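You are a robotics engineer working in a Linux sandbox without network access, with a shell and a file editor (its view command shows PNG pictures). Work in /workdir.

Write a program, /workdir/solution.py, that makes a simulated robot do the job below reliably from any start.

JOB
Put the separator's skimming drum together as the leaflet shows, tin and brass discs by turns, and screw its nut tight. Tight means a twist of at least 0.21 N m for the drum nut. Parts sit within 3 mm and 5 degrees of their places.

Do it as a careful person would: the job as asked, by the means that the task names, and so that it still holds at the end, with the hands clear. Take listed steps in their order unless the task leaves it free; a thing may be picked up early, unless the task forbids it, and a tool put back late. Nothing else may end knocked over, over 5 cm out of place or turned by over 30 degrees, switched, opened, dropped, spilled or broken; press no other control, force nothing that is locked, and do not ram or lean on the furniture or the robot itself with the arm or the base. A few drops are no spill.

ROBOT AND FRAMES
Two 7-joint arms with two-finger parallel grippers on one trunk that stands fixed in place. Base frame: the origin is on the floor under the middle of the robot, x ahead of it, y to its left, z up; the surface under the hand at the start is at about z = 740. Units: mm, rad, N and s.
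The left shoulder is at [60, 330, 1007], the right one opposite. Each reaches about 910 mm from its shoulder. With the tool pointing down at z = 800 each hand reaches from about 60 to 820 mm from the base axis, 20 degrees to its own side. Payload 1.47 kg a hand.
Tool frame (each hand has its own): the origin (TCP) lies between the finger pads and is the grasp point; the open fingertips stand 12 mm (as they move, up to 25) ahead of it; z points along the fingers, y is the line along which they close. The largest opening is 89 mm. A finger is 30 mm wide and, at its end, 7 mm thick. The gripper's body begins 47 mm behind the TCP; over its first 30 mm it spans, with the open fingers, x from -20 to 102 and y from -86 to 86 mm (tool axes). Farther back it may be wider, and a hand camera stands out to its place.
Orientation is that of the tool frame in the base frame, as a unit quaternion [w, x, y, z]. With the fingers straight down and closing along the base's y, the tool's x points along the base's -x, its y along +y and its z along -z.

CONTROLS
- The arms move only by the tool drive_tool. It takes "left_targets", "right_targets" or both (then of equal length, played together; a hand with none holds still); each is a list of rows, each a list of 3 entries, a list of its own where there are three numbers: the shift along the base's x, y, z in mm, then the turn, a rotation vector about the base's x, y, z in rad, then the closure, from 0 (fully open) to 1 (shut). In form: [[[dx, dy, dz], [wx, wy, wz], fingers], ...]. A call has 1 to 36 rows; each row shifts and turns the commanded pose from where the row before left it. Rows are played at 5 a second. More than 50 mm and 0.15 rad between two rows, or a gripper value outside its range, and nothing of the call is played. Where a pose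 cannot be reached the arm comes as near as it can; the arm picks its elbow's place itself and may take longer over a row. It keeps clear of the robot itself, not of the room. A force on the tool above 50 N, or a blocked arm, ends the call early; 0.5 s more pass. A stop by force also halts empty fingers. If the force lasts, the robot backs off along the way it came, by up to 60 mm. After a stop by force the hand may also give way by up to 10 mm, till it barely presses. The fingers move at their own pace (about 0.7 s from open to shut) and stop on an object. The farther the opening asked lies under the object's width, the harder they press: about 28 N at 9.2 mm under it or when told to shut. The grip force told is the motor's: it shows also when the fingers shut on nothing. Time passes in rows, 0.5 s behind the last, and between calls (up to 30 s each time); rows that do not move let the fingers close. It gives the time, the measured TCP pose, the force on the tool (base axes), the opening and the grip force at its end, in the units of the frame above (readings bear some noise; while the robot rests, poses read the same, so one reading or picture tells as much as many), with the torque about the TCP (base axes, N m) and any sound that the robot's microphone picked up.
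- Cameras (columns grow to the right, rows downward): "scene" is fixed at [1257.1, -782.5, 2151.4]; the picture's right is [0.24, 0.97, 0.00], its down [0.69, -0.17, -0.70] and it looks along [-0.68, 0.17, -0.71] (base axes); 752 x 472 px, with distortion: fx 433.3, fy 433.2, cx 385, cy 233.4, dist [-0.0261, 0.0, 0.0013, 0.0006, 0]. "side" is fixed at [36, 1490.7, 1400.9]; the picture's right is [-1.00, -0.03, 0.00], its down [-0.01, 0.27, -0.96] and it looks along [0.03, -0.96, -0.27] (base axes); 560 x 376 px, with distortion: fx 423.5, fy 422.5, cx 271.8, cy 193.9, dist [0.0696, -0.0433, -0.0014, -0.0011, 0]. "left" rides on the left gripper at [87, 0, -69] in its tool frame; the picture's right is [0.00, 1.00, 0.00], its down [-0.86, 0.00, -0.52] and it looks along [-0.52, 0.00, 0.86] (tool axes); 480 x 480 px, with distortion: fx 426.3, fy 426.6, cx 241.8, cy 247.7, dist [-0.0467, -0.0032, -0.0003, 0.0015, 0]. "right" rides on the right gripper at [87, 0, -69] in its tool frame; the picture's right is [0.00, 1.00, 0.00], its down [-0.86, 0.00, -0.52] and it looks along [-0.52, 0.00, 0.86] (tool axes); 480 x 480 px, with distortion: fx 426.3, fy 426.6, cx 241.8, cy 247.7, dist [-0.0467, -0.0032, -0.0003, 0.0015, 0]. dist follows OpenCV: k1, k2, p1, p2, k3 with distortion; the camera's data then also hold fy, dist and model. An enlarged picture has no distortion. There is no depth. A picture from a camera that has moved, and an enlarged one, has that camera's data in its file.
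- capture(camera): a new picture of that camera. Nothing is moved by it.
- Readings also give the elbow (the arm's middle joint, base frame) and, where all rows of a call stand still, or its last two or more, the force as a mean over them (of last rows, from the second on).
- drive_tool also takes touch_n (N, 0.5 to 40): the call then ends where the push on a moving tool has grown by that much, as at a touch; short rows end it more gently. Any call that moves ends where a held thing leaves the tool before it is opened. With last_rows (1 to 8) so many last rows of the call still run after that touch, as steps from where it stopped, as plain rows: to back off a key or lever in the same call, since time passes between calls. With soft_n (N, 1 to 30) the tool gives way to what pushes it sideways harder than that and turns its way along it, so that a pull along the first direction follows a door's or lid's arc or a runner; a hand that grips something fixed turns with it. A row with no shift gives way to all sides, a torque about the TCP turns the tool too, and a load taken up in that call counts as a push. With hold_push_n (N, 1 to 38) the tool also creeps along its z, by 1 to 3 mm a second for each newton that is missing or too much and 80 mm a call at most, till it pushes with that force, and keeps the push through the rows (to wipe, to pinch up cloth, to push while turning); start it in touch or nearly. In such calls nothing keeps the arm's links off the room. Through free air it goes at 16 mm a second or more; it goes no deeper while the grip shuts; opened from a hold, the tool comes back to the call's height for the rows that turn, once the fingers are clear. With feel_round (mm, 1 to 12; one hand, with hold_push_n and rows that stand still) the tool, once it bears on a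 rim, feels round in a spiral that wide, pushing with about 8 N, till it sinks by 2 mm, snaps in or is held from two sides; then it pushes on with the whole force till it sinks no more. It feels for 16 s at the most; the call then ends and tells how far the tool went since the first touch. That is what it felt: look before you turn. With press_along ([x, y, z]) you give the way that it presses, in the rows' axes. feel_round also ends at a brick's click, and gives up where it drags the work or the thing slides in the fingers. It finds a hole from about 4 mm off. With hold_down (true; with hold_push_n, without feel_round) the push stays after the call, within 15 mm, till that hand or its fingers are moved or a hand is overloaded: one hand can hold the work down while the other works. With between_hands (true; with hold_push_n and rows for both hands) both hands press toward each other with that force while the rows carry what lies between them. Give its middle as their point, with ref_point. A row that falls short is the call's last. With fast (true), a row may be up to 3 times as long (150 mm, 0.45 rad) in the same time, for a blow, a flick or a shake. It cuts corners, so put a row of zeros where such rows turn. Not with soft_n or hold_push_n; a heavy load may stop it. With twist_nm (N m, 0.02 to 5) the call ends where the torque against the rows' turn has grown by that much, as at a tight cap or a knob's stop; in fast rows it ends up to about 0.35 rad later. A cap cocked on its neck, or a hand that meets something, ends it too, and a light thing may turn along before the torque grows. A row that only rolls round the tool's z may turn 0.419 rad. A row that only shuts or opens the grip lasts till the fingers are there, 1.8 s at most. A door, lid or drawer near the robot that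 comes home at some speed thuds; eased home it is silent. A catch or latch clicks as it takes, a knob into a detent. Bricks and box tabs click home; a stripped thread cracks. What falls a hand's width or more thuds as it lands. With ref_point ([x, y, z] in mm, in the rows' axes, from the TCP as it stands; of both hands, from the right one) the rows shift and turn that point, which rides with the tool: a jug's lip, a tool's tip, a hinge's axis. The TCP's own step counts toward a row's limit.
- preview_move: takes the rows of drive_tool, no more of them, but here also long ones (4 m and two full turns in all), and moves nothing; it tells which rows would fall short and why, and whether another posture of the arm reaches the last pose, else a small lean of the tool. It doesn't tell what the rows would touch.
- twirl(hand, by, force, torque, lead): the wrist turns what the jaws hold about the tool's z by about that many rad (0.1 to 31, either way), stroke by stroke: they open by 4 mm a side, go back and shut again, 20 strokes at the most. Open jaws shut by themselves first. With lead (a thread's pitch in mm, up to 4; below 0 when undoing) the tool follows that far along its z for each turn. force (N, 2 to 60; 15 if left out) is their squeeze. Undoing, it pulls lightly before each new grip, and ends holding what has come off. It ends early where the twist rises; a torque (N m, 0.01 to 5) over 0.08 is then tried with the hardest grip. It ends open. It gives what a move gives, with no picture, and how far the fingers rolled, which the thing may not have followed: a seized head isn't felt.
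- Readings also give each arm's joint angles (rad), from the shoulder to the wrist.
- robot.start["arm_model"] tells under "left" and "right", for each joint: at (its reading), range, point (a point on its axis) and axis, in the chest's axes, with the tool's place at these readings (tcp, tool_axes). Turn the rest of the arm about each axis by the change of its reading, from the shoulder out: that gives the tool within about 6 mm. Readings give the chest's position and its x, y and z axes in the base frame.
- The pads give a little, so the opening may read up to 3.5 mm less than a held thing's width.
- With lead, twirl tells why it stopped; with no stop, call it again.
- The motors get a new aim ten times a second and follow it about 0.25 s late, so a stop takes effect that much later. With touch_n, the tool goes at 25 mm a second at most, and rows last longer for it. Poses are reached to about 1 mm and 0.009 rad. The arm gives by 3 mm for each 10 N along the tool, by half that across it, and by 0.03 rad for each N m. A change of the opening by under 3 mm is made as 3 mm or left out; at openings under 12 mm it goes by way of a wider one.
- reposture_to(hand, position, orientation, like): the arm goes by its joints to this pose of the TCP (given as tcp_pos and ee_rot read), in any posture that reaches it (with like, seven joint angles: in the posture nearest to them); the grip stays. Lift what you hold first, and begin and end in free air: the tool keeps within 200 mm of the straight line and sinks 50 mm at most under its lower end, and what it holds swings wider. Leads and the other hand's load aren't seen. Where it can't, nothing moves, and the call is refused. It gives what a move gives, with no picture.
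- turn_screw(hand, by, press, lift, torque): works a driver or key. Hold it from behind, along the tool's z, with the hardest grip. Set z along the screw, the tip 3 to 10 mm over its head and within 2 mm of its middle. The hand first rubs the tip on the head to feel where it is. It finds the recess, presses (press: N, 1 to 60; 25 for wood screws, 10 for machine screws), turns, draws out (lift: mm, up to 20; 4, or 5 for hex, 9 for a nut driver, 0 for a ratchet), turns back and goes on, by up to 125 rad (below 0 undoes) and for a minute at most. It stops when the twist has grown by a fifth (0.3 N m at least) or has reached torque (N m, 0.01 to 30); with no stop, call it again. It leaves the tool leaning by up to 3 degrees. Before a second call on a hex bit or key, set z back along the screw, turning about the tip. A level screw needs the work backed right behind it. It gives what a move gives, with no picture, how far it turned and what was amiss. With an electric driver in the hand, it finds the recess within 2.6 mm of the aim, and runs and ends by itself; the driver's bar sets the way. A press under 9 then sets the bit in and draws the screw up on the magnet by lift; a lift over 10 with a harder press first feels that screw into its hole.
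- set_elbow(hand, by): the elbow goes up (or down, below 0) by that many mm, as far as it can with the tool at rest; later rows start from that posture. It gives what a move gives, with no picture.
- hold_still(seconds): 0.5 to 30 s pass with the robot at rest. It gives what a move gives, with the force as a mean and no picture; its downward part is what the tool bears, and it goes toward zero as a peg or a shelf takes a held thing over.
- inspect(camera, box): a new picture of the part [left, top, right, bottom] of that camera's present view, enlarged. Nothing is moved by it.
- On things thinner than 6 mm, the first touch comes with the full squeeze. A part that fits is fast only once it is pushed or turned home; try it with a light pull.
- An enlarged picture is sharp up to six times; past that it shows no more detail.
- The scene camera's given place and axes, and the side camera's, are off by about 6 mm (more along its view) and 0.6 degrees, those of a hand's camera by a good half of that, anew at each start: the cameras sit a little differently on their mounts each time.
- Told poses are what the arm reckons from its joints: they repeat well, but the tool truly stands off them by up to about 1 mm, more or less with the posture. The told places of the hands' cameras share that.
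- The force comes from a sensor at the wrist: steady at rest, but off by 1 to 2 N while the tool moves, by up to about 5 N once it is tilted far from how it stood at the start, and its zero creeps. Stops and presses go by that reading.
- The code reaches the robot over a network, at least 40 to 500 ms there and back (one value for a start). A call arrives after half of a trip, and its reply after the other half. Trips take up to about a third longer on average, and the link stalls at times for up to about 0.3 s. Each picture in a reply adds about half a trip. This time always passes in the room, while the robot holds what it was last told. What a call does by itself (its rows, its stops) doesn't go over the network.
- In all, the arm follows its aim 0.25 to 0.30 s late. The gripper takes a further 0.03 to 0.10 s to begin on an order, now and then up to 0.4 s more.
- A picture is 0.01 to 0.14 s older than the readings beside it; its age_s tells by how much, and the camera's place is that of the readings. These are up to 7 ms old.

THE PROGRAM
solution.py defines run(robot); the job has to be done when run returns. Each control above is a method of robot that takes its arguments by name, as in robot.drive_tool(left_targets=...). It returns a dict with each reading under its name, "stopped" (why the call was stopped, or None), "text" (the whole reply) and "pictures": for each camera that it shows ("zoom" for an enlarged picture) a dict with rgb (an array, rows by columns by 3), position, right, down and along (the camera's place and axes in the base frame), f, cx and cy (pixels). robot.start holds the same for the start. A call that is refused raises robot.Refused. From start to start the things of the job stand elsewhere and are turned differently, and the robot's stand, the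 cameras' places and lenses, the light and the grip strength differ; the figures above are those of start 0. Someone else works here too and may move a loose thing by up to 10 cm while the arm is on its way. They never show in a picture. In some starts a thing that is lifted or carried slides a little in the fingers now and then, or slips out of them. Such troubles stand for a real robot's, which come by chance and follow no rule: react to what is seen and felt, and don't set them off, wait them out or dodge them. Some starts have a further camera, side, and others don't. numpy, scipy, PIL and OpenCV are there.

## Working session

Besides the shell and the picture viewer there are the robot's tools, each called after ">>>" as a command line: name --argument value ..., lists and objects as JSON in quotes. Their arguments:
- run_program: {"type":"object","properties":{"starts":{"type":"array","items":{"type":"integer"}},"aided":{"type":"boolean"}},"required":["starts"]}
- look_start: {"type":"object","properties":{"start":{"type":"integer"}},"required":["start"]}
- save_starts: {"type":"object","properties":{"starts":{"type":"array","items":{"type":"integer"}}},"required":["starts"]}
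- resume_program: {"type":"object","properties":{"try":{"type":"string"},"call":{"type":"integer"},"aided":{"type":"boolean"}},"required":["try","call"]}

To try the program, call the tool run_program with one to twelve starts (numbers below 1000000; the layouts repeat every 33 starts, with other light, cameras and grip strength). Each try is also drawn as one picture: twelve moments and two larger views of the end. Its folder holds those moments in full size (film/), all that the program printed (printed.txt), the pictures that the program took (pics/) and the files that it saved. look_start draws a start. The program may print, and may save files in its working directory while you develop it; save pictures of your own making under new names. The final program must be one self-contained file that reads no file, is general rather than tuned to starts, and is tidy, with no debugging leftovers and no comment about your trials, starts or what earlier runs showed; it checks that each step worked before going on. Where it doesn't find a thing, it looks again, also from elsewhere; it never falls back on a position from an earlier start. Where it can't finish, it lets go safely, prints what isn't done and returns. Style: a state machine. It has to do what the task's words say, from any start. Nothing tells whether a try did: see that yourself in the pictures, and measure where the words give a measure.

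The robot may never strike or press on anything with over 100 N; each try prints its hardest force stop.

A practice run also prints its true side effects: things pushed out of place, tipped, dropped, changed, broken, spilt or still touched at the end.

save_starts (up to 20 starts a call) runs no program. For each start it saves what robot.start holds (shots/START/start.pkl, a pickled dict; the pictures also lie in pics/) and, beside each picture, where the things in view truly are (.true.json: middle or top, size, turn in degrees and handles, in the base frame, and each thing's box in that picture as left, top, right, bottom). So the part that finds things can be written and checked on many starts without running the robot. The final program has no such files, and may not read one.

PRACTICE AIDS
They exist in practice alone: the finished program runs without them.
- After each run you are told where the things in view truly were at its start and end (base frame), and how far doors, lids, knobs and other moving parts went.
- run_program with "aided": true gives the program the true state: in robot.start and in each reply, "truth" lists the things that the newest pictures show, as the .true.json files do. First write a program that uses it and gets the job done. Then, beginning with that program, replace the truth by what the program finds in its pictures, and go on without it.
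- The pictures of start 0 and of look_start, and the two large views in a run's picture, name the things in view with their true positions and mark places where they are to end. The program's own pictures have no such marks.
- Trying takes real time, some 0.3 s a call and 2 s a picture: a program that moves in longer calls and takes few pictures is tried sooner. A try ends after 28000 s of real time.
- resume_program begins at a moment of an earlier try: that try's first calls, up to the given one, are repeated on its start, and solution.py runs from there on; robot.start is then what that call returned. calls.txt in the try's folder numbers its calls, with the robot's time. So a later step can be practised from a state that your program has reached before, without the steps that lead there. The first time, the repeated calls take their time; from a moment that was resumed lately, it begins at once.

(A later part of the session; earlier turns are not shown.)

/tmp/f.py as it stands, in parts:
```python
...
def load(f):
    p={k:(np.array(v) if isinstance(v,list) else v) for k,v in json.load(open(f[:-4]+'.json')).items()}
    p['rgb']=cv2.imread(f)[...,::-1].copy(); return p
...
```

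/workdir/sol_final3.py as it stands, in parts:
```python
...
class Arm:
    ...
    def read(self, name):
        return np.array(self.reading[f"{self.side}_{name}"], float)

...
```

View /workdir/view/ends.png

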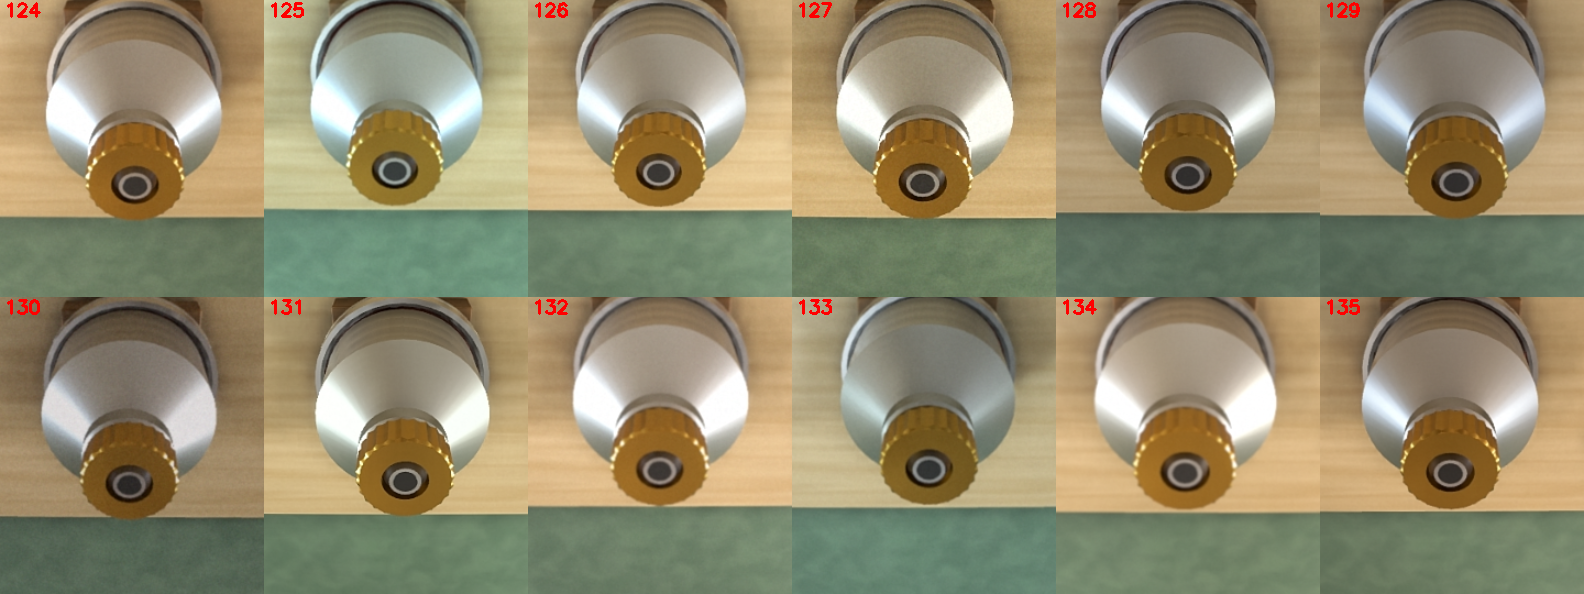

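```bash
cd /workdir && for d in runs/053_start*; do echo "== $d $(grep -c twirl $d/calls.txt) twirl, $(grep -c capture $d/calls.txt) cap, $(grep -c reposture $d/calls.txt) rep"; grep twirl $d/calls.txt | tr '\n' ' '; echo; done; sed -n 420,800p solution.py
```

```text
== runs/053_start124 3 twirl, 74 cap, 2 rep
273 443.1 s twirl 280 502.9 s twirl 287 559.1 s twirl 
== runs/053_start125 3 twirl, 72 cap, 2 rep
271 500.0 s twirl 278 560.0 s twirl 285 616.9 s twirl 
== runs/053_start126 3 twirl, 71 cap, 2 rep
258 470.2 s twirl 265 531.5 s twirl 272 591.0 s twirl 
== runs/053_start127 3 twirl, 71 cap, 2 rep
263 506.9 s twirl 270 568.6 s twirl 277 625.5 s twirl 
== runs/053_start128 4 twirl, 73 cap, 2 rep
268 528.8 s twirl 275 591.3 s twirl 282 655.5 s twirl 289 697.0 s twirl 
== runs/053_start129 4 twirl, 73 cap, 2 rep
266 532.2 s twirl 273 594.6 s twirl 280 659.3 s twirl 287 735.8 s twirl 
== runs/053_start130 3 twirl, 71 cap, 2 rep
259 464.4 s twirl 266 525.0 s twirl 273 584.0 s twirl 
== runs/053_start131 3 twirl, 69 cap, 2 rep
256 506.3 s twirl 263 567.8 s twirl 270 634.3 s twirl 
== runs/053_start132 3 twirl, 73 cap, 2 rep
261 434.3 s twirl 268 493.1 s twirl 275 550.6 s twirl 
== runs/053_start133 3 twirl, 74 cap, 2 rep
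271 570.7 s twirl 278 632.4 s twirl 285 690.2 s twirl 
== runs/053_start134 5 twirl, 73 cap, 2 rep
259 438.2 s twirl 266 499.9 s twirl 273 572.6 s twirl 280 639.1 s twirl 287 675.7 s twirl 
== runs/053_start135 3 twirl, 71 cap, 2 rep
258 471.8 s twirl 265 533.3 s twirl 272 594.5 s twirl 
            gone = np.r_[sight @ (body.p - start.p), tilts @ swing(start.axis, body.axis)] / doubt
            step = np.zeros(5)
            for tolerance in (2.0, 1.0, 0.7, 0.7):
                w = weight / (1 + ((found - slopes @ step) / tolerance) ** 2) ** 2
                step = np.linalg.solve((slopes.T * w) @ slopes + np.eye(5), (slopes.T * w) @ found - gone)
            met = (weight > 0.2) & (np.abs(found - slopes @ step) < 1.0)
            quality = float(np.mean(np.bincount(sectors, met, 4) / np.maximum(np.bincount(sectors, minlength=4), 1)))
        step = step * doubt
        body = replace(body, p=body.p + step[:3] @ sight, R=turn(step[3:] @ tilts) @ body.R, quality=quality)
    return body


def fit_any_way(kind, p, views, others):
    """The best pose for a thing near a place, whichever way up it lies."""
    axes = [turn([tilt * math.cos(a), tilt * math.sin(a), 0]) for tilt in np.linspace(0, math.pi, 7)
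            for a in np.linspace(0, 2 * math.pi, 1 + int(11 * math.sin(tilt)), endpoint=False)]
    fits = [Body(kind, p, R) for R in axes if R[2, 2] > -0.1 or not kind.reversible]
    for doubt, kept in (((6, 10, 0.17), 10), ((3, 5, 0.12), 3), ((1, 2, 0.04), 1)):
        fits = [fit(b, views, doubt, others) for b in fits]
        for b in fits:
            b.quality *= min(1, 1.25 * len(views[0].edges(b, others)[0]) / (1 + len(views[0].edges(b, ())[0])))
        fits = sorted(fits, key=lambda b: -b.quality)[:kept]
    if kind.reversible and fits[0].axis[2] < 0:
        fits[0].R = fits[0].R @ DOWN
    return fits[0]


def turned_by_dots(disc, view, others=()):
    """The disc with its own x toward one of the three dots on its cone, or None if no dots show."""
    angles = np.arange(360) * math.pi / 180
    rings = [np.stack([r * np.cos(angles), r * np.sin(angles), np.full(360, 30.8 - 1.04 * r - disc.shape.half)], 1)
             for r in (14.8, 19.0, 23.2)]
    inner, middle, outer = (np.log(view.at(view.rgb, view.project(disc.world(ring))).sum(1) + 20) for ring in rings)
    seen = view.sees(disc.world(rings[1]), others) & ~disc.shape.hides(rings[1], disc.local(view.eye))
    around = np.min([inner, outer, (np.roll(middle, 12) + np.roll(middle, -12)) / 2], axis=0)
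    darkness = (np.maximum(around - middle, 0) * seen).reshape(3, 120).sum(0)
    darkness = np.convolve(np.tile(darkness, 3), np.ones(9) / 9, "same")[120:240]
    if darkness.max() < 0.22:
        return None
    bearing = np.angle((darkness > 0.6 * darkness.max()) * darkness @ np.exp(3j * angles[:120])) / 3
    return replace(disc, R=disc.R @ turn(bearing * UP))


@dataclass(eq=False)
class Kind:
    name: str
    colour: str
    shape: Shape
    rim: tuple = (0, 0)      # radius and height of the circle by which it is spotted from above
    band: float = 0.0        # height at which the fingers take it
    width: float = 0.0       # opening of the fingers on it
    depth: float = 0.0       # how far the fingertips go past that height where there is room
    reversible: bool = False
    slack: tuple = (2.3, 2.6, 0.06)   # how far aside, how far too high or low and how tilted it may look in its place


CONE = Shape((7.6, 5), (13.1, 5), (26.2, -9), (27.1, -9), (27.1, -6.4), (12.3, 9), (7.6, 9))
RING = Kind("sealing ring", "red", Shape(*[(30.5 + 2 * math.cos(a), 2 * math.sin(a)) for a in np.arange(16) * math.pi / 8]),
            (30.5, 0), 0, 8.4, 2, True, (2.3, 2.3, 0.12))
TIN = Kind("tin disc", "grey", CONE, (27, -7), -7.7, 54, 6)
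BRASS = replace(TIN, name="brass disc", colour="yellow")
DIVIDER = Kind("dividing disc", "blue", Shape((7.6, 1), (13.1, 1), (26.2, -13), (27.1, -13), (27.1, -10.4), (12.3, 5),
                                              (10.7, 5), (10.7, 13), (7.8, 13)), (27, -11), -11.7, 54, 6)
HOOD = Kind("drum hood", "grey", Shape((7.6, 21), (14, 21), (31, 4), (31, -29), (32.5, -29), (32.5, 4.8), (15, 21.8),
                                       (15, 28.4), (14.5, 29), (7.6, 29)), (32.5, 5), -6, 65, 10)
NUT = Kind("drum nut", "yellow", Shape((7.25, -6.5), (14.8, -6.5), (14.8, 5.6), (14.35, 6.5), (7.25, 6.5)),
           (14.7, 6), 0, 29.5, 5, True, (2.5, 6, 0.15))
FOOT = Kind("drum foot", "grey", Shape((0, -32.4), (36.8, -32.4), (37.5, -30), (37.5, -20.7), (35.3, -20.7), (33.8, -22.2),
                                       (33.8, -27.5), (27.5, -27.5), (26.3, -25), (21, -25), (12, -15.5), (12, -9.5), (7, -9.5),
                                       (7, 42.5), (4.9, 47.5), (3.8, 47.5), (0, 44)), (37.5, -21))
PEG = Kind("peg", "wood", Shape((0, -17), (10.5, -17), (10.5, 12), (6.3, 12), (6.3, 15), (4.2, 17), (0, 17)))
SOCKET = Kind("socket", "wood", Shape((0, -8), (42, -8), (42, 8), (0, 8)))
DISCS = (TIN, BRASS, DIVIDER)

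# The leaflet's order, and the height of each part's middle over the middle of the foot.
STEPS = [(RING, -25.7), *[((TIN, BRASS)[i % 2], -13.7 + 3.85 * i) for i in range(7)], (DIVIDER, 17.2), (HOOD, 5.3), (NUT, 50.0)]

# Heights over the middle of the foot.
NUT_HOME = 41.0
SPINDLE_TOP = 47.5
BOARD = -48.0
TABLE = -60.0

# Points all over the board, from the middle of the foot.
BOARD_TOP = np.array([(x, y, BOARD) for x in range(-100, 181, 5) for y in range(-280, 281, 5)])

TABLETOP = 740.0         # about how high the table is
LEAFLET = (194, 225)     # how far behind the foot the leaning leaflet meets the table, at least and at most
LEAFLET_SLOPE = 1.05     # its angle with the table
PITCH = 1.5              # of the spindle's thread
TIGHT = 0.21             # the least twist for the nut, N m
TRIES = 24               # for one part
SQUEEZE = 9.5            # how far under a part's width the fingers are told to shut
STEEPEST = (-1.4, 0.7)   # the leans between which the hand can come down to the board

# Places, from the foot, over which the camera looks for a part.
LOOKOUTS = [(85, -140), (85, 140), (-10, 0), (-50, -230), (-50, 230), (140, 0), (120, -340), (120, 340), (-150, -400), (-150, 400)]


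def clearance(p, R, opening, points):
    """Least distance from the hand at a pose to the points, below 0 inside it."""
    boxes = hand_boxes(opening)
    q = (points - p) @ R
    q = q[((q > boxes.min((0, 1)) - 20) & (q < boxes.max((0, 1)) + 20)).all(1), None]
    gap = np.maximum(boxes[:, 0] - q, q - boxes[:, 1])
    return float((np.linalg.norm(np.maximum(gap, 0), axis=2) + np.minimum(gap.max(2), 0)).min(initial=20))


def corners(R, opening):
    """The corners of each of the hand's boxes, from the TCP, with the hand turned as R."""
    boxes = hand_boxes(opening)
    return np.stack([boxes[:, pick, (0, 1, 2)] for pick in itertools.product((0, 1), repeat=3)], 1) @ R.T


def lowest_height(R, opening):
    """How high over a surface the TCP must stay: the fingers may come down to it, the rest of the hand not."""
    heights = corners(R, opening)[..., 2]
    return max(-heights[:6].min(), 7 - heights[6:].min())


@dataclass(eq=False)
class Grasp:
    arm: Arm
    part: Body
    R: np.ndarray
    wall: int      # for the ring, the side of it that the fingers pinch; 0 for a grip across the part
    shift: float   # how far the fingers stand off the part's middle, along their width, to keep clear of a neighbour
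    play: float    # how much wider than the part the fingers open
    floor: float   # height of the surface under the part

    @property
    def opening(self):
        return self.part.kind.width + self.play

    @property
    def away(self):
        """The way from which the hand comes: as near to upward as keeps the fingers beside the part."""
        return unit(UP - self.R[2, 1] * self.R[:, 1])

    @property
    def p(self):
        """Where the TCP must be. Of a leaning finger, the lower corner takes the part."""
        kind, R = self.part.kind, self.R
        farthest = max(abs(self.shift), 8)
        aside = R[:, 0] * np.clip(self.shift + 40 * R[2, 0], -farthest, farthest)
        outward = self.wall * unit(np.cross(self.part.axis, np.cross(R[:, 1], self.part.axis)))
        p = self.part.world(kind.band * UP) + 28.3 * outward + aside + (kind.depth - fingertip(kind.width)) * R[:, 2]
        too_low = self.floor + 1 - p[2] - corners(R, kind.width)[:6, :, 2].min()
        return p + R[:, 2] * max(too_low, 0) / R[2, 2]

    @property
    def tips(self):
        """Height of the fingers' lowest corner."""
        return self.p[2] + corners(self.R, self.part.kind.width)[:6, :, 2].min()


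class Job:
    """The state machine. Each state is a method that gives the next one."""

    def __init__(self, robot):
        self.robot = robot
        self.arms = [Arm(robot, "left"), Arm(robot, "right")]
        self.arm = None            # the arm that is over the board
        self.foot = None
        self.loose = []            # parts that lie about
        self.pegs = []
        self.rails = []            # where the ring lay
        self.dots = 0.0            # heading of the discs' dots
        self.askew = 0.0           # the turn that lines up the top disc's dots
        self.step = 0
        self.tries = [0] * len(STEPS)
        self.jams = 0              # how often the part has stuck on its way down
        self.failed = []           # attitudes of the hand that did not work at this step
        self.grasp = None
        self.held = None           # the part in the fingers, in the tool frame
        self.caught = None         # the part where it has caught on the spindle or the foot
        self.last_seen = None      # where to begin a search
        self.upset = False         # whether parts that were in their places may have left them
        self.run_down = 0.0        # how far the nut has gone down the thread
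        self.twirls = 0
        self.resists = False       # whether the nut stopped the last twirl

    # What is known of the scene

    @property
    def kind(self):
        return STEPS[self.step][0]

    @property
    def top(self):
        return self.foot.p + SPINDLE_TOP * UP

    @property
    def board(self):
        return self.foot.p[2] + BOARD

    @property
    def place(self):
        return Body(self.kind, self.foot.p + (STEPS[self.step][1] - self.run_down) * UP)

    @property
    def stack(self):
        return [Body(kind, self.foot.p + height * UP) for kind, height in STEPS[:self.step]]

    def bodies(self, but=None):
        socket = Body(SOCKET, self.foot.p + (BOARD + SOCKET.shape.half) * UP)
        return [b for b in (self.foot, socket, *self.stack, *self.loose, *self.pegs) if b is not but]

    def missing(self):
        """A kind of which fewer parts are known to lie about than are still needed, or None."""
        needed = [kind for kind, _ in STEPS[self.step:]]
        return next((kind for kind in needed if needed.count(kind) > sum(b.kind is kind for b in self.loose)), None)

    def may_try(self):
        """Count one more try at this step; gives whether there have not been too many."""
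        self.tries[self.step] += 1
        return self.tries[self.step] <= TRIES

    def setback(self, points):
        """How far behind the foot a leaflet would meet the table if it just touched these points."""
        x, _, z = (points - self.foot.p).reshape(-1, 3).T
        return (x - (z - TABLE) / math.tan(LEAFLET_SLOPE)).max()

    def room(self, p, R, opening, points, leaflet=LEAFLET[0]):
        """The hand's clearance from the points and from the leaflet that leans behind the board."""
        return min(clearance(p, R, opening, points), (leaflet - self.setback(p + corners(R, opening))) * math.sin(LEAFLET_SLOPE))

    # Moving about

    def use(self, arm):
        """Make way for one arm over the board."""
        if self.arm not in (None, arm):
            self.park(self.arm)
        self.arm = arm

    def cruising(self, R):
        """The height at which the hand, turned as R, and what it holds pass over the spindle."""
        if self.foot is None:
            return 0.0
        held = -self.held.carried(0, R).surface[:, 2].min() if self.held else 0
        return self.top[2] + 20 + max(lowest_height(R, 0), held)

    def rise(self, arm, height):
        if arm.p[2] < height - 8:
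            arm.move([*arm.p[:2], height], step=25)

    def park(self, arm):
        self.rise(arm, self.cruising(arm.R))
        p, R = arm.shoulder + [490, arm.sign * 70, -10], attitude(math.pi)
        if self.foot is not None:
            arm.move(p, R)
        if self.foot is None or abs(arm.read("joint angles")[2]) > 0.9 or not arm.is_at(p, R):
            arm.jump(p, R)

    def travel(self, p, R, **how):
        """Bring the working arm to a pose, passing over the spindle; gives whether it got there."""
        arm = self.arm
        if apart(p, arm.p) + 100 * angle_between(R, arm.R) > 25:
            height = max(self.cruising(arm.R), self.cruising(R))
            self.rise(arm, height)
            if p[2] < height - 10:
                arm.move([*p[:2], height], R, **how)
                if not arm.is_at([*p[:2], height], R):
                    return False
        arm.move(p, R, rest=2, **how)
        return arm.is_at(p, R)

    def look_down(self, spot, height, aside=0):
        """A picture of a spot by the nearest arm, from as straight above it, or above its side, as the arm can get."""
        self.use(min(self.arms, key=lambda arm: abs(arm.shoulder[1] - spot[1]) - 80 * (arm is self.arm)))
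        arm, eye = self.arm, np.array([spot[0], spot[1] + aside, height], float)
        for _ in range(20):
            R = attitude(math.pi, math.atan2(max(eye[0] - spot[0], 0), height - TABLETOP) - CAMERA_SLANT)
            p = eye - R @ arm.mount[0]
            if arm.can_reach(p, R):
                break
            eye += 15 * unit(level(eye - arm.shoulder)) * np.sign(600 - apart(eye, arm.shoulder))
        if not self.travel(p, R, opening=FULL_OPENING):
            self.park(arm)
            self.travel(p, R)
        return arm.look()

    def look_at_drum(self, yaw, height=45):
        self.travel(self.top + height * UP, attitude(math.radians(yaw)), opening=FULL_OPENING)
        return self.arm.look()

    # Finding things

    def spot(self, view, kind, height):
        """The upright things of a kind in a picture from above, whose middles are at about this height."""
        radius, rim = kind.rim
        fits = [fit(Body(kind, p - rim * UP), [view], (3, 10, 0.02)) for p in view.circles(radius, height + rim)]
        return [b for b in fits if b.quality > 0.5 and view.colour(b) == kind.colour and abs(b.p[2] - height) < 30]

    def confirm(self, body, view, others=()):
        """The fitted body, a disc turned by its dots, or None if the picture doesn't bear it out."""
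        if body.quality < 0.5 or view.colour(body, others) != body.kind.colour:
            return None
        return body.kind in DISCS and turned_by_dots(body, view, others) or body

    def follow(self, body, view, doubt, others=()):
        """The body's pose in a new picture, or None if it is not there."""
        return self.confirm(fit(body, [view], doubt, others), view, others)

    def examine(self, kind, places):
        """Look closely, from two sides, for a part that may lie any way up near one of the places."""
        views = [self.look_down(places[0], self.board + 245, aside) for aside in (-55, 55)]
        others = self.bodies()
        body = max((fit_any_way(kind, p, views, others) for p in places), key=lambda b: b.quality)
        if body.quality < 0.53 or body.surface[:, 2].min() < self.foot.p[2] + TABLE - 6:
            return None
        if any(b.kind is kind and np.linalg.norm(body.p - b.p) < 6 for b in others):
            return None
        for view in views:
            if self.confirm(body, view, others):
                seen = turned_by_dots(body, view, others) if kind in DISCS and body.tilt < 0.7 else body
                if seen:
                    return seen
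        return None

    def track_foot(self, view, part):
        for doubt in ((2, 1.5, 0), (8, 1.5, 0)):
            found = fit(self.foot, [view], doubt, [*self.stack, part])
            if found.quality > 0.55 and abs(found.p[2] - self.foot.p[2]) < 4:
                self.foot = Body(FOOT, found.p)
                return

    def calibrate(self, arm):
        """Find how the camera sits on the hand, from views of the foot and a touch on its spindle."""
        self.use(arm)
        views = [self.look_at_drum(yaw, height) for yaw, height in ((180, 120), (100, 55), (180, 55), (260, 55))]
        marks, mount, foot = np.array([SPINDLE_TOP * UP, FOOT.rim[1] * UP]), arm.mount, self.foot.p

        def mounted(x):
            return mount[0] + x[:3], mount[1] @ turn(x[3:6])

        def misfit(x, pixels, touched):
            errors = [x[:3] / 4, x[3:6] / 0.007, [(foot[2] + x[8] - touched) / 0.1 if touched else 0]]
            for view, seen in zip(views, pixels):
                view.set_mount(mounted(x))
                errors.append((view.project(foot + x[6:] + marks) - seen).ravel() * 1.5)
            return np.concatenate(errors)

        x, touched = np.zeros(9), None
        for doubt in ((6, 8, 0), (1.5, 1.5, 0), (0.7, 0.7, 0)):
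            if doubt[0] < 1:
                self.travel(self.top + (fingertip(0) + 14) * UP, attitude(math.pi), opening=0)
                stopped = arm.move(arm.p - 34 * UP, step=2, touch_n=2.5)
                touched = arm.p[2] - fingertip(0) - SPINDLE_TOP
                arm.move(arm.p + 35 * UP)
                if not stopped:
                    return False
            fits = [fit(Body(FOOT, foot + x[6:]), [view], doubt) for view in views]
            pixels = [view.project(b.p + marks) for view, b in zip(views, fits)]
            x = least_squares(misfit, x, args=(pixels, touched), loss="soft_l1").x
            error = np.abs(misfit(x, pixels, touched)[7:]).max()
            if error > 8:
                return False
            self.foot = Body(FOOT, foot + x[6:])
        arm.mount = mounted(x)
        return error < 4 and min(b.quality for b in fits) > 0.5

    # The part in the hand

    def holding(self):
        return self.arm.opening > max(self.kind.width - SQUEEZE, 0) + 3

    def measure_held(self, view):
        """Measure how the part sits in the fingers; gives how far it has slid, or None if it can't be made out."""
        before = self.held.carried(view.p, view.R)
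        doubt = (2.5, 0.1 if self.kind is RING else 2.5, 0.07)   # a pinched ring is out of round: its size tells no distance
        seen = self.follow(before, view, doubt) or self.confirm(fit_any_way(self.kind, before.p, [view], ()), view)
        if seen is None:
            return None
        self.held = seen.relative(view.p, view.R)
        return seen.moved_from(before)

    def fitting_pose(self, arm, held, R, gap=None):
        """The hand's pose with the held part in its place, or by a gap over the spindle; None if there is none."""
        if held.axis[2] > -math.cos(0.55):
            return None
```

```bash
cd /workdir && sed -n 800,1257p solution.py
```

```text
            return None
        R = turn(swing(R @ held.axis, UP)) @ R
        turns = np.radians(np.arange(-180, 180, 15))
        if held.kind in DISCS:
            turns = wrap(self.dots - held.carried(0, R).heading + np.radians([0, 120, 240]))
        for yaw in sorted(turns, key=abs):
            turned = turn(yaw * UP) @ R
            p = self.place.p - turned @ held.p
            if all(arm.can_reach(p + z * UP, turned) for z in (0, 90)):
                return p if gap is None else self.top + (gap + held.shape.half) * UP - turned @ held.p, turned
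        return None

    # Planning

    def plan_grasp(self, part):
        """The best way to take a part: from its top, else from its bottom to hand it over, else to set it upright."""
        points = np.concatenate([b.surface for b in self.bodies(but=part)])
        floor = self.board
        if part.surface[:, 2].min() < self.board - 7:
            floor, points = self.foot.p[2] + TABLE, np.concatenate([points, self.foot.p + BOARD_TOP])
        leaflet = np.clip(self.setback(part.surface), *LEAFLET)
        options = []
        frames = (part.R, np.eye(3)) if part.kind is RING else (part.R,)   # a leaning ring can be pinched from above too
        for frame, lean, yaw in itertools.product(frames, np.arange(-26, 26) * 0.12, np.radians(np.arange(0, 360, 15))):
            R = frame @ attitude(yaw, lean)
            slant = math.acos(np.clip(-R[2, 2], -1, 1))
            if slant < 1.0:
                askew = abs(wrap(lean, math.pi))
                cost = 10 * askew + 8 * (abs(lean) > 2) if askew < 0.5 else 16 + 10 * abs(lean - np.mean(STEEPEST))
                cost += 3 * slant + 10 * abs(R[2, 1]) - 0.5 * R[0, 0] + 6 * sum(angle_between(R, F) < 0.4 for F in self.failed)
                cost += 16 * (frame is not part.R)
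                if part.kind is RING:
                    ways = [(0, wall, 0, 12) for wall in (-1, 1) if askew < 0.5]
                else:
                    shifts = (0, -8, 8, -15, 15) if part.kind is HOOD and askew > 1.2 else (0, -8, 8)
                    ways = [(abs(shift) / 2 + 16 - play, 0, shift, play) for shift in shifts for play in (16, 8)]
                options += [(cost + extra + apart(part.p, arm.shoulder) / 100, Grasp(arm, part, R, *way, floor))
                            for arm in self.arms for extra, *way in ways]
        best, least = None, math.inf
        for cost, grasp in sorted(options, key=lambda option: option[0]):
            if cost > least:
                break
            arm, p, R = grasp.arm, grasp.p, grasp.R
            if p[2] < floor + lowest_height(R, grasp.opening) or not all(arm.can_reach(p + z * UP, R) for z in (0, 100)):
                continue
            room = min(self.room(p + back * grasp.away, R, grasp.opening, points, leaflet) for back in (0, 25))
            if room < -1.5:
                continue
            cost += max(0, 14 - room) ** 2 / 25 + 40 * (room < 1) + 8 * (self.fitting_pose(arm, part.relative(p, R), R) is None)
            if cost < least:
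                best, least = grasp, cost
        return best

    def plan_set_down(self):
        """The hand's pose that sets the held part on a free spot of the board, as upright as may be; or None."""
        arm, held = self.arm, self.held
        points = np.concatenate([b.surface for b in self.bodies()])
        lean = np.clip(math.atan2(-held.axis[0], -held.axis[2]), *STEEPEST)
        best, least = None, math.inf
        for x, y in itertools.product(range(-60, 141, 20), range(-240, 241, 30)):
            spot = self.foot.p + [x, y, BOARD]
            free = min([apart(points, spot).min(), *(apart(p, spot) - 35 for p in self.rails)]) - held.shape.radius
            for yaw in np.radians(np.arange(0, 360, 20)) if free > 12 else ():
                R = attitude(yaw, lean)
                part = held.carried(0, R)
                p = spot - level(part.p) + max(-part.surface[:, 2].min(), lowest_height(R, FULL_OPENING)) * UP
                cost = max(0, 40 - free) / 4 + apart(spot, arm.p) / 100 + angle_between(R, arm.R)
                cost += 6 * sum(angle_between(R, F) < 0.4 for F in self.failed)
                if cost < least and all(arm.can_reach(p + z * UP, R) for z in (0, 120)):
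                    room = self.room(p, R, held.kind.width + 16, points)
                    if room > 5 and cost + (20 - room) / 2 < least:
                        best, least = (p, R), cost + (20 - room) / 2
        return best

    # The states

    def start(self):
        for arm in self.arms:
            self.park(arm)
        return self.find_foot

    def find_foot(self):
        for spot in ((660, 30), (660, 230), (660, -200), (500, -100), (500, 150)):
            feet = self.spot(self.look_down(spot, TABLETOP + 420), FOOT, TABLETOP - TABLE)
            if feet:
                self.foot = Body(FOOT, max(feet, key=lambda b: b.quality).p)
                if all(self.calibrate(arm) or self.calibrate(arm) for arm in self.arms):
                    return self.survey
        return self.give_up

    def survey(self):
        """Find the parts that stand on the board."""
        found = []
        for lookout in LOOKOUTS[:2]:
            view = self.look_down(self.foot.p[:2] + lookout, self.board + 400)
            for kind, height in ((RING, 10), (TIN, 23), (BRASS, 23), (DIVIDER, 27), (HOOD, 29), (NUT, 7)):
                found += filter(None, (self.follow(b, view, (1, 2, 0.02)) for b in self.spot(view, kind, self.board + height)))
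        for body in sorted(found, key=lambda b: -b.quality):
            if all(apart(body.p, b.p) > 0.8 * (body.shape.radius + b.shape.radius) for b in (self.foot, *self.loose)):
                self.loose.append(body)
        discs = [b for b in self.loose if b.kind in DISCS]
        headings = np.array([b.heading for b in discs])
        self.dots = min(headings, key=lambda h: np.abs(wrap(headings - h, 2 * math.pi / 3)).sum(), default=0.0)
        self.pegs = [Body(PEG, level(b.p) + (self.board + PEG.shape.half) * UP) for b in discs]
        self.rails = [b.p for b in self.loose if b.kind is RING]
        self.last_seen = self.foot.p
        return self.choose

    def search(self):
        """Look from one place after another for a part that is missing, whichever way it lies or hangs."""
        kind = self.missing()
        for spot in (self.last_seen, *(self.foot.p[:2] + lookout for lookout in LOOKOUTS)):
            view, others = self.look_down(spot, self.board + 400), self.bodies()
            low = [p for p in view.patches(kind, self.board + 15)
                   if p[0] < self.foot.p[0] + LEAFLET[1] and all(apart(p, b.p) > 12 for b in self.loose)]
            high = [p for p in view.patches(kind, self.top[2] - 12) if apart(p, self.top) < 50]
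            leads = [fit_any_way(kind, p, [view], others) for p in low[:6] + high[:2]]
            leads = [b for b in leads if b.quality > 0.45 and view.colour(b, others) == kind.colour]
            for lead in sorted(leads, key=lambda b: -b.quality)[:2]:
                body = self.examine(kind, [lead.p])
                if body:
                    return self.take_stock(body)
        return self.give_up

    def take_stock(self, body):
        """The state that deals with a part that has been found."""
        mouth = body.world(body.shape.mouth * UP)
        crossing = self.top + UP * ((mouth - self.top) @ body.axis) / max(body.axis[2], 0.01)
        if body.kind is self.kind and crossing[2] < self.top[2] and np.linalg.norm(crossing - mouth) < body.shape.hole:
            over = body.p[2] - self.place.p[2]
            if body.kind is NUT and body.tilt < 0.25:
                self.run_down -= over
                return self.screw   # it may have taken the thread, and a pull at it would tip the drum
            if body.kind is not NUT and body.tilt < 0.8 and (body.kind is not HOOD or over < 8):
                self.caught = body
                return self.nudge
        self.loose.append(body)
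        return self.choose

    def choose(self):
        """Choose the next part and how to take it."""
        if not self.may_try():
            return self.give_up
        if self.missing():
            return self.search
        parts = sorted((b for b in self.loose if b.kind is self.kind), key=lambda b: apart(b.p, self.foot.p))
        for part in sorted(parts, key=lambda b: any(apart(b.p, peg.p) < 5 for peg in self.pegs)):
            self.grasp = self.plan_grasp(part)
            if self.grasp:
                return self.approach
        self.loose.remove(parts[0])
        self.last_seen = parts[0].p
        return self.choose

    def approach(self):
        """Come down over the part in stages, and see at each that it is still where it was."""
        grasp, part, planned = self.grasp, self.grasp.part, replace(self.grasp.part)
        self.use(grasp.arm)
        hover = part.surface[:, 2].max() - grasp.tips + 12
        for back, leeway in ((max(self.cruising(grasp.R) - 9 - grasp.p[2], hover + 30), 8), (hover, 4)):
            if not self.travel(grasp.p + back * grasp.away, grasp.R, opening=grasp.opening):
                self.failed.append(grasp.R)
                self.park(self.arm)
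                return self.choose
            seen = self.follow(part, self.arm.look(), (3, 3, 0.04), self.bodies(but=part))
            self.last_seen = part.p
            if seen is None:
                self.loose.remove(part)
                return self.choose
            part.p, part.R = seen.p, seen.R
            if seen.moved_from(planned) > leeway:
                return self.choose
        return self.grip

    def grip(self):
        """Put the fingers round the part, feeling for the surface under a flat one, and shut them."""
        arm, grasp, kind = self.arm, self.grasp, self.kind
        p = grasp.p
        arm.move(p + ((arm.p - p) @ grasp.away) * grasp.away, grasp.R)
        if kind is RING or grasp.tips < grasp.floor + 2:
            if not arm.move(p + 5 * grasp.away, touch_n=4):
                arm.move(p - 4 * grasp.away, step=1, touch_n=2)
            p = arm.p + 0.4 * UP
        else:
            arm.move(p, rest=2, touch_n=4)
        if arm.p[2] < grasp.p[2] + 3.5:
            arm.move(p, opening=kind.width - SQUEEZE, rest=3)
            if abs(arm.opening - kind.width) < 5.5:
                self.held = grasp.part.relative(arm.p, arm.R)
                self.loose.remove(grasp.part)
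                hangs = kind is HOOD and np.linalg.norm(grasp.part.p - self.top) < kind.shape.radius + 10
                return self.draw_off if hangs else self.lift
            arm.move(opening=grasp.opening, rest=2)
        self.failed.append(grasp.R)
        arm.move(arm.p + 40 * grasp.away)
        return self.choose

    def lift(self):
        arm = self.arm
        arm.move(arm.p + 30 * UP, step=15)
        if self.holding():
            self.rise(arm, self.cruising(arm.R) - 8)
        if not self.holding():
            self.failed.append(self.grasp.R)
            return self.lost
        return self.turn_over if self.held.axis[2] > math.cos(0.55) else self.carry

    def draw_off(self):
        """Draw a hood that hangs askew off the spindle and set it aside: it may have taken discs with it."""
        arm = self.arm
        hood = self.held.carried(arm.p, arm.R)
        if hood.axis[2] > 0:
            arm.move(arm.p + (hood.local(self.top)[2] + hood.shape.half + 3) * hood.axis, step=6, touch_n=8)
        self.rise(arm, self.cruising(arm.R))
        if not self.holding():
            return self.lost
        self.set_down()
        self.step, self.upset = self.step - 1, True
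        return self.check

    def turn_over(self):
        """Hold out a part that is upside down, for the other hand to take it by its top."""
        giver, kind = self.arm, self.kind
        taker = self.arms[giver is self.arms[0]]
        toward = unit(level(taker.shoulder - giver.shoulder))
        R = np.stack([UP, np.cross(toward, UP), toward], 1)
        giver.move((giver.shoulder + taker.shoulder) / 2 + [500, 0, 0], turn(swing(R @ self.held.axis, toward)) @ R, step=30, rest=2)
        if not self.holding():
            return self.lost
        self.measure_held(giver.look())
        part = self.held.carried(giver.p, giver.R)
        across = unit(np.cross(part.axis, UP)) * toward[1]
        R = np.stack([across, np.cross(across, part.axis), -part.axis], 1)
        p = part.world((kind.band + fingertip(kind.width) - kind.depth) * UP)
        taker.move(p + 70 * part.axis, R, opening=kind.width + 18, rest=2)
        if taker.is_at(p + 70 * part.axis, R) and not taker.move(p, rest=2, touch_n=4) and self.holding():
            taker.move(opening=kind.width - SQUEEZE, rest=3)
            if abs(taker.opening - kind.width) < 5.5:
                self.held = part.relative(taker.p, taker.R)
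                giver, taker = taker, giver
        taker.move(opening=kind.width + 18, rest=2)
        taker.move(taker.p - 80 * taker.R[:, 2])
        self.park(taker)
        self.arm = giver
        return self.carry if self.holding() else self.lost

    def carry(self):
        """Bring the part over the spindle, and measure it and the foot in one picture."""
        arm = self.arm
        pose = self.fitting_pose(arm, self.held, arm.R, gap=18)
        if pose is None:
            return self.set_down
        arm.move(*pose, step=30, rest=2)
        if not self.holding():
            return self.lost
        view = arm.look()
        if self.measure_held(view) is None:
            return self.set_down
        self.track_foot(view, self.held.carried(view.p, view.R))
        return self.align

    def align(self):
        """Bring the part square over the spindle, till a picture shows that it has not slid meanwhile."""
        arm = self.arm
        for _ in range(4):
            pose = self.fitting_pose(arm, self.held, arm.R, gap=6)
            if pose is None:
                break
            arm.move(*pose, step=15, rest=2)
            if not self.holding():
                return self.lost
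            slid = self.measure_held(arm.look())
            if slid is None or not arm.is_at(*pose):
                break
            if slid < 1.2 and self.fitting_pose(arm, self.held, arm.R):
                return self.insert
        return self.set_down

    def insert(self):
        """Lower the part along the spindle, as far as the hand has room, giving way to what is felt sideways."""
        arm, kind = self.arm, self.kind
        p, R = self.fitting_pose(arm, self.held, arm.R)
        p += min(self.jams % 3, 1) * 1.5 * turn(2.4 * self.jams * UP)[:, 0]
        entered = p[2] + self.top[2] - 8 - self.place.p[2] - kind.shape.mouth
        deepest = self.top[2] - (KNUCKLE if kind is RING else PALM) + 3 + 40 * abs(R[2, 0])
        p[2] = max(p[2] + (4 if kind in DISCS else -1), deepest)
        drum = np.concatenate([b.surface for b in (self.foot, *self.stack)])
        while p[2] < entered and clearance(p, R, kind.width - 2, drum[apart(drum, self.top) > 12]) < 0:
            p[2] += 1
        if np.abs(p - arm.p)[:2].max() > 0.6:
            arm.move([*p[:2], arm.p[2]], R, rest=1)
        free = arm.read("force")
        for _ in range(4):
            entering = kind is not RING and p[2] < entered < arm.p[2] - 3
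            arm.move([*p[:2], entered if entering else p[2]], R, step=4, rest=2, touch_n=10 if entering else 5)
            if not self.holding():
                return self.lost
            if arm.p[2] < p[2] + 3.5:
                return self.release
            push = level(arm.read("force") - free)
            if np.linalg.norm(push) > 1.2:
                p += unit(push) * min(0.3 + 0.15 * np.linalg.norm(push), 1.5)
                arm.move([*p[:2], arm.p[2]], R, rest=1)
        if kind is not RING and arm.p[2] < entered + 2:
            return self.release   # pulled back up the spindle, it could bind and lift the foot out of its socket
        self.jams += 1
        return self.lift if self.jams % 3 else self.set_down

    def let_go(self):
        arm = self.arm
        self.last_seen, self.held = self.held.carried(arm.p, arm.R).p, None
        arm.move(opening=max(arm.opening, self.kind.width) + (6 if self.kind is RING else 10), rest=2)
        self.rise(arm, self.cruising(arm.R))

    def release(self):
        self.let_go()
        return self.check

    def lost(self):
        """The part has left the fingers."""
        self.let_go()
        return self.check if apart(self.last_seen, self.top) < (55 if self.kind is HOOD else 30) else self.choose

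    def set_down(self):
        """Set the held part on the board, to take it afresh."""
        arm = self.arm
        for _ in range(4):
            pose = self.plan_set_down()
            if pose is None or not self.holding():
                break
            if self.travel(pose[0] + 25 * UP, pose[1]):
                arm.move(pose[0], step=3, rest=1, touch_n=3)
                break
            self.failed.append(pose[1])
        self.let_go()
        return self.choose

    def check(self):
        """See that the part sits in its place; where one picture doesn't show that, look from the sides too."""
        kind, views = self.kind, []
        for yaw in (180, 110, 250):
            views.append(self.look_at_drum(yaw))
            self.track_foot(views[-1], self.place)
            place = self.place
            seen = self.confirm(fit(place, views, (1.5, 0.6 * kind.slack[1], 0.04), [self.foot]), views[-1], [self.foot])
            if seen and kind in DISCS:
                seen = turned_by_dots(seen, views[-1], [self.foot])
            if seen and np.less([apart(seen.p, place.p), abs(seen.p[2] - place.p[2]), seen.tilt], kind.slack).all():
                if kind is NUT:
                    self.run_down += place.p[2] - seen.p[2]
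                    return self.screw
                self.askew = wrap(self.dots - seen.heading, 2 * math.pi / 3) if kind in DISCS else 0.0
                over_rim = place.p[2] + kind.band > self.foot.p[2] + FOOT.rim[1] + 2
                if abs(self.askew) > 0.055 and over_rim and self.tries[self.step] < 6:
                    return self.line_up
                self.step, self.jams, self.failed, self.upset = self.step + 1, 0, [], False
                return self.choose
        self.run_down = 0.0
        seen = seen or self.examine(kind, [place.p + 5 * UP, self.top - 10 * UP])
        if seen:
            return self.take_stock(seen)
        if self.upset and self.step:
            self.step -= 1
            return self.check
        return self.choose

    def line_up(self):
        """Take the top disc by its rim and turn it till its dots lie over those of the others."""
        arm, kind = self.arm, self.kind
        self.tries[self.step] += 1
        p = self.place.p + (kind.band + fingertip(kind.width)) * UP
        self.travel(p + 10 * UP, attitude(math.pi), opening=kind.width + 10)
        for depth in (2.2, 3.4):
            if arm.move(p - depth * UP, step=4, rest=2, touch_n=4):
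                break
            arm.move(opening=kind.width - SQUEEZE, rest=3)
            by_rim = arm.opening > kind.width - 3
            if by_rim:
                arm.move(arm.p + UP, turn(self.askew * UP) @ arm.R, rest=2)
            arm.move(opening=kind.width + 10, rest=2)
            if by_rim:
                break
        self.rise(arm, self.cruising(arm.R))
        return self.check

    def nudge(self):
        """With the edge of the shut fingers, press a cocked disc level, or push the ring or the hood to the middle."""
        if not self.may_try():
            return self.give_up
        part = self.caught
        if part.kind in DISCS:
            out = -unit(level(part.axis))
            end = level(self.foot.p + 17 * out) + (part.world(part.shape.mouth * UP)[2] - 4) * UP
            begin = level(end) + (part.surface[:, 2].max() + 6) * UP
        else:
            bottom = part.world(-part.shape.half * UP)
            out = unit(level(bottom - self.foot.p))
            edge = bottom + part.shape.radius * unit(out - (out @ part.axis) * part.axis) - self.foot.p
            if edge @ out > FOOT.shape.radius + 3:
                end = self.foot.p + (FOOT.shape.radius + 1) * out + (edge[2] - 1) * UP
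            else:
                lowest = FOOT.rim[1] + 1.2 + 0.5 * (self.tries[self.step] % 3)
                end = self.foot.p + (part.shape.radius + 0.3) * out + max(edge[2] - 2, lowest) * UP
            begin = end + (edge @ out + 5 - apart(end, self.foot.p)) * out
        tcp = 15 * out + fingertip(0) * UP
        for arm, sign in itertools.product(sorted(self.arms, key=lambda arm: arm is not self.arm), (1, -1)):
            R = attitude(math.atan2(sign * out[1], sign * out[0]))
            if arm.can_reach(begin + tcp, R) and arm.can_reach(begin + tcp + 60 * UP, R):
                self.use(arm)
                if self.travel(begin + tcp + 25 * UP, R, opening=0) and not arm.move(begin + tcp, rest=1, touch_n=3):
                    arm.move(end + tcp, step=1.5, rest=2, touch_n=4)
                    arm.move(begin + tcp)
                self.rise(arm, self.cruising(R))
                break
        return self.check

    def screw(self):
        """Turn the nut on till it is down on the hood and resists; where it resists too early, turn it back a little."""
        arm, nut = self.arm, self.place
        if self.resists and nut.p[2] < self.foot.p[2] + NUT_HOME + 2.5:
            self.step += 1
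            return self.finish
        self.twirls += 1
        if self.twirls > 12:
            return self.give_up
        p = nut.p + (fingertip(NUT.width) - 3) * UP
        self.travel(p + 12 * UP, attitude(math.pi), opening=NUT.width + 14)
        arm.move(p, rest=2, touch_n=4)
        way = -0.4 if self.resists else 1
        torque = np.interp(self.twirls, [4, 7], [TIGHT + 0.11, TIGHT + 0.04])
        stopped = arm.call("twirl", hand=arm.side, by=14 * way, force=15, torque=torque, lead=math.copysign(PITCH, way))["stopped"]
        self.resists = way > 0 and "torque" in (stopped or "")
        self.run_down += p[2] - arm.p[2]
        arm.move(opening=NUT.width + 14, rest=1)
        self.rise(arm, self.cruising(arm.R))
        return self.check

    def give_up(self):
        if self.held:
            self.rise(self.arm, self.cruising(self.arm.R))
            self.set_down()
        print("Not done:", ", ".join(kind.name for kind, _ in STEPS[self.step:]), "and tightening the nut")
        return self.finish

    def finish(self):
        if self.arm:
            self.park(self.arm)


def run(robot):
    job = Job(robot)
    state = job.start
    while state:
        try:
            state = state()
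        except robot.Refused as refusal:
            print("A call was refused:", refusal)
            state = None if state in (job.give_up, job.finish) else job.give_up
```

View /workdir/runs/053_start130/film.png

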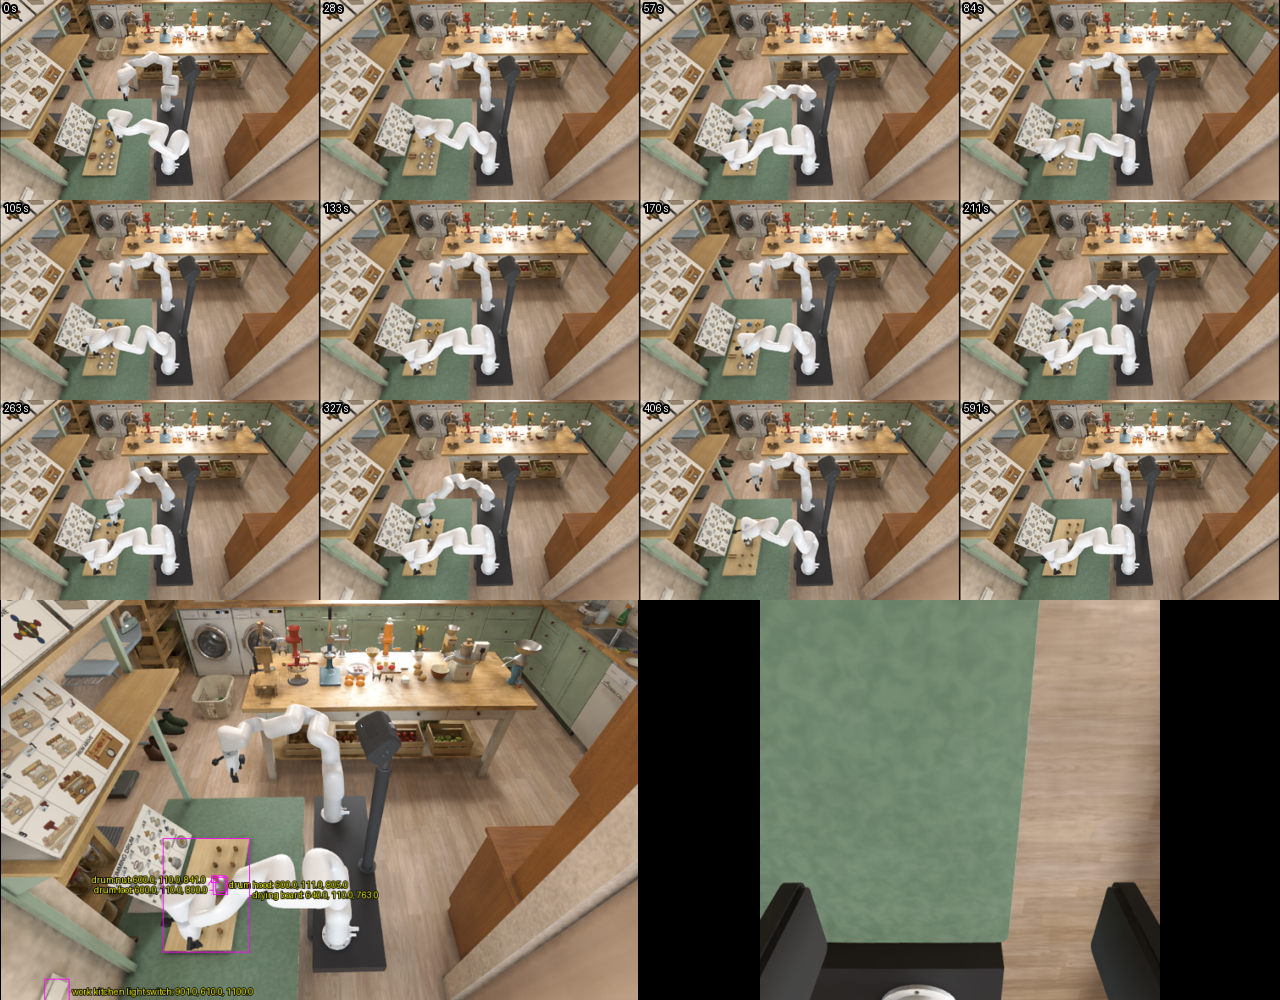

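```bash
cd /workdir && cat seq.sh; ls runs/053_start124/pics | head -8; python3 - <<'E'
import json,glob
f=sorted(glob.glob('runs/053_start124/pics/*.json'))[10]
print(f, open(f).read()[:700])
E
```

```text
#!/bin/bash
for d in runs/$1_start*; do echo -n "${d#*start}: "; grep -E "^ *[0-9]+ +[0-9.]+ [A-Z]" $d/trace.txt | awk '{s=s sprintf("%s%s ", tolower(substr($3,1,3)), $4); t=$2} END {print s, t}' | sed -E 's/cho([0-9]+) app\1 gri\1 lif\1 car\1 ali\1 ins\1 rel\1 che\1 /\1+ /g; s/sta0 fin0 sur0 //; s/([a-z]{3})([0-9]+) /\1 /g; s/cho app gri lif car ali ins rel che/OK/g'; done
000_left.json
000_left.png
000_right.json
000_right.png
000_scene.json
000_scene.png
000_side.json
000_side.png
runs/053_start124/pics/026_right.json {"position": [615.3, -25.3, 971.2], "right": [-0.984, -0.1781, 0.0049], "down": [-0.1497, 0.8415, 0.5191], "along": [-0.0965, 0.5101, -0.8547], "f": 426.3, "cx": 241.8, "cy": 247.7, "fy": 426.6, "dist": [-0.0467, -0.0032, -0.0003, 0.0015, 0], "model": "radial", "age_s": 0.039}
```

```bash
cd /workdir && cat > seqpics.py <<'E'
import sys,glob,json,re
import numpy as np
for d in sorted(glob.glob(f'runs/{sys.argv[1]}_start*')):
    fs=sorted(glob.glob(d+'/pics/*.json'))
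    fs=[f for f in fs if not f.split('/')[-1].startswith('000')]
    J=[json.load(open(f)) for f in fs]
    last=J[-1]; 
    # the drum's place from the last picture
    P=np.array([j['position'] for j in J]); A=np.array([j['along'] for j in J])
    # TCP of each picture
    T=[]
    for j in J:
        r,dn,al=map(np.array,(j['right'],j['down'],j['along']))
        x=-0.86*dn-0.52*al; z=-0.52*dn+0.86*al
        T.append(np.array(j['position'])-87*x+69*z)
    T=np.array(T); c=T[-1]
    s=''
    for f,t,p in zip(fs,T,P):
        dd=np.linalg.norm((t-c)[:2])
        if p[2]>1100: ch='H'
        elif dd<3 and abs(t[2]-c[2])<3: ch='C '
        elif dd<36: ch='o'
        else: ch='p'
        s+=ch
    print(d[-3:],s)
E
python3 seqpics.py 053
```

```text
124 HooooooooHHppooC ppooC ppooC ppooC ppooC ppooC C ppppooC ppooC ppooC ppooC ppppooC C C C 
125 HooooooooHHppppooC ppooC ppooC ppooC C ppooC ppooC ppooC ppooC ppooC ppooC ppooC C C C 
126 HooooooooHHppppooC ppooC ppooC ppooC ppooC ppoooppooC ppooC ppooC ppooC ppooC C C C 
127 HooooooooHHppppooC ppooC ppooC ppooC ppooC ppooC ppooC ppooC ppooC ppooC ppooC C C C 
128 HooooooooHHppooC ppooC ppooC ppooC ppooC C ppooC ppppooC ppooC ppooC ppooC ppooC C C C C 
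129 HooooooooHHppooC C C C ppooC ppooC ppooC ppooC ppooC ppooC ppooC ppooC ppooC ppooC C C C C 
130 HooooooooHHppppooC ppooC ppooC ppooC ppooC ppooC ppooC ppooC ppooC ppooC ppooC C C C 
131 HooooooooHHppoooppoooppooC ppoooppooC ppoooppooC ppoooppooC ppooC ppC oC C C C 
132 HooooooooHHppppooC ppooC ppooC ppooC ppooC ppooC ppooC ppooC ppooC ppooC ppppooC C C C 
133 HooooooooHHppooC C C C ppooC ppooC ppooC ppooC ppooC ppooC ppooC ppooC ppooC ppppooC C C C 
134 HooooooooHHppppooC ppooC ppooC ppooC ppooC ppooC ppooC ppooC ppooC ppooC ppC oC C C C C C 
135 HooooooooHHppooC ppooC ppooC ppooC ppooC ppooC ppooC ppooC ppooC ppooC ppppC oC C C C 
```

```bash
cd /workdir && cat > sheet.py <<'E'
import sys,glob,cv2,numpy as np
rows=[]
for spec in sys.argv[2:]:
    s,a,b=spec.split(':'); 
    fs=[f for f in sorted(glob.glob(f'runs/{sys.argv[1]}_start{s}/pics/*.png')) if not f.split('/')[-1].startswith('000')]
    ims=[]
    for f in fs[int(a):int(b) if b else None]:
        im=cv2.resize(cv2.imread(f)[60:440,50:430],(250,250),interpolation=cv2.INTER_AREA)
        cv2.putText(im,s+' '+f.split('/')[-1][:5],(3,15),0,0.5,(0,0,255),2); ims.append(im)
    while len(ims)<7: ims.append(ims[0]*0)
    rows.append(np.hstack(ims[:7]))
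cv2.imwrite('view/sheet.png',np.vstack(rows))
E
python3 sheet.py 053 129:12:19 133:12:19 134:-7: 124:38:45 128:38:45
```

```text
(no output)
```

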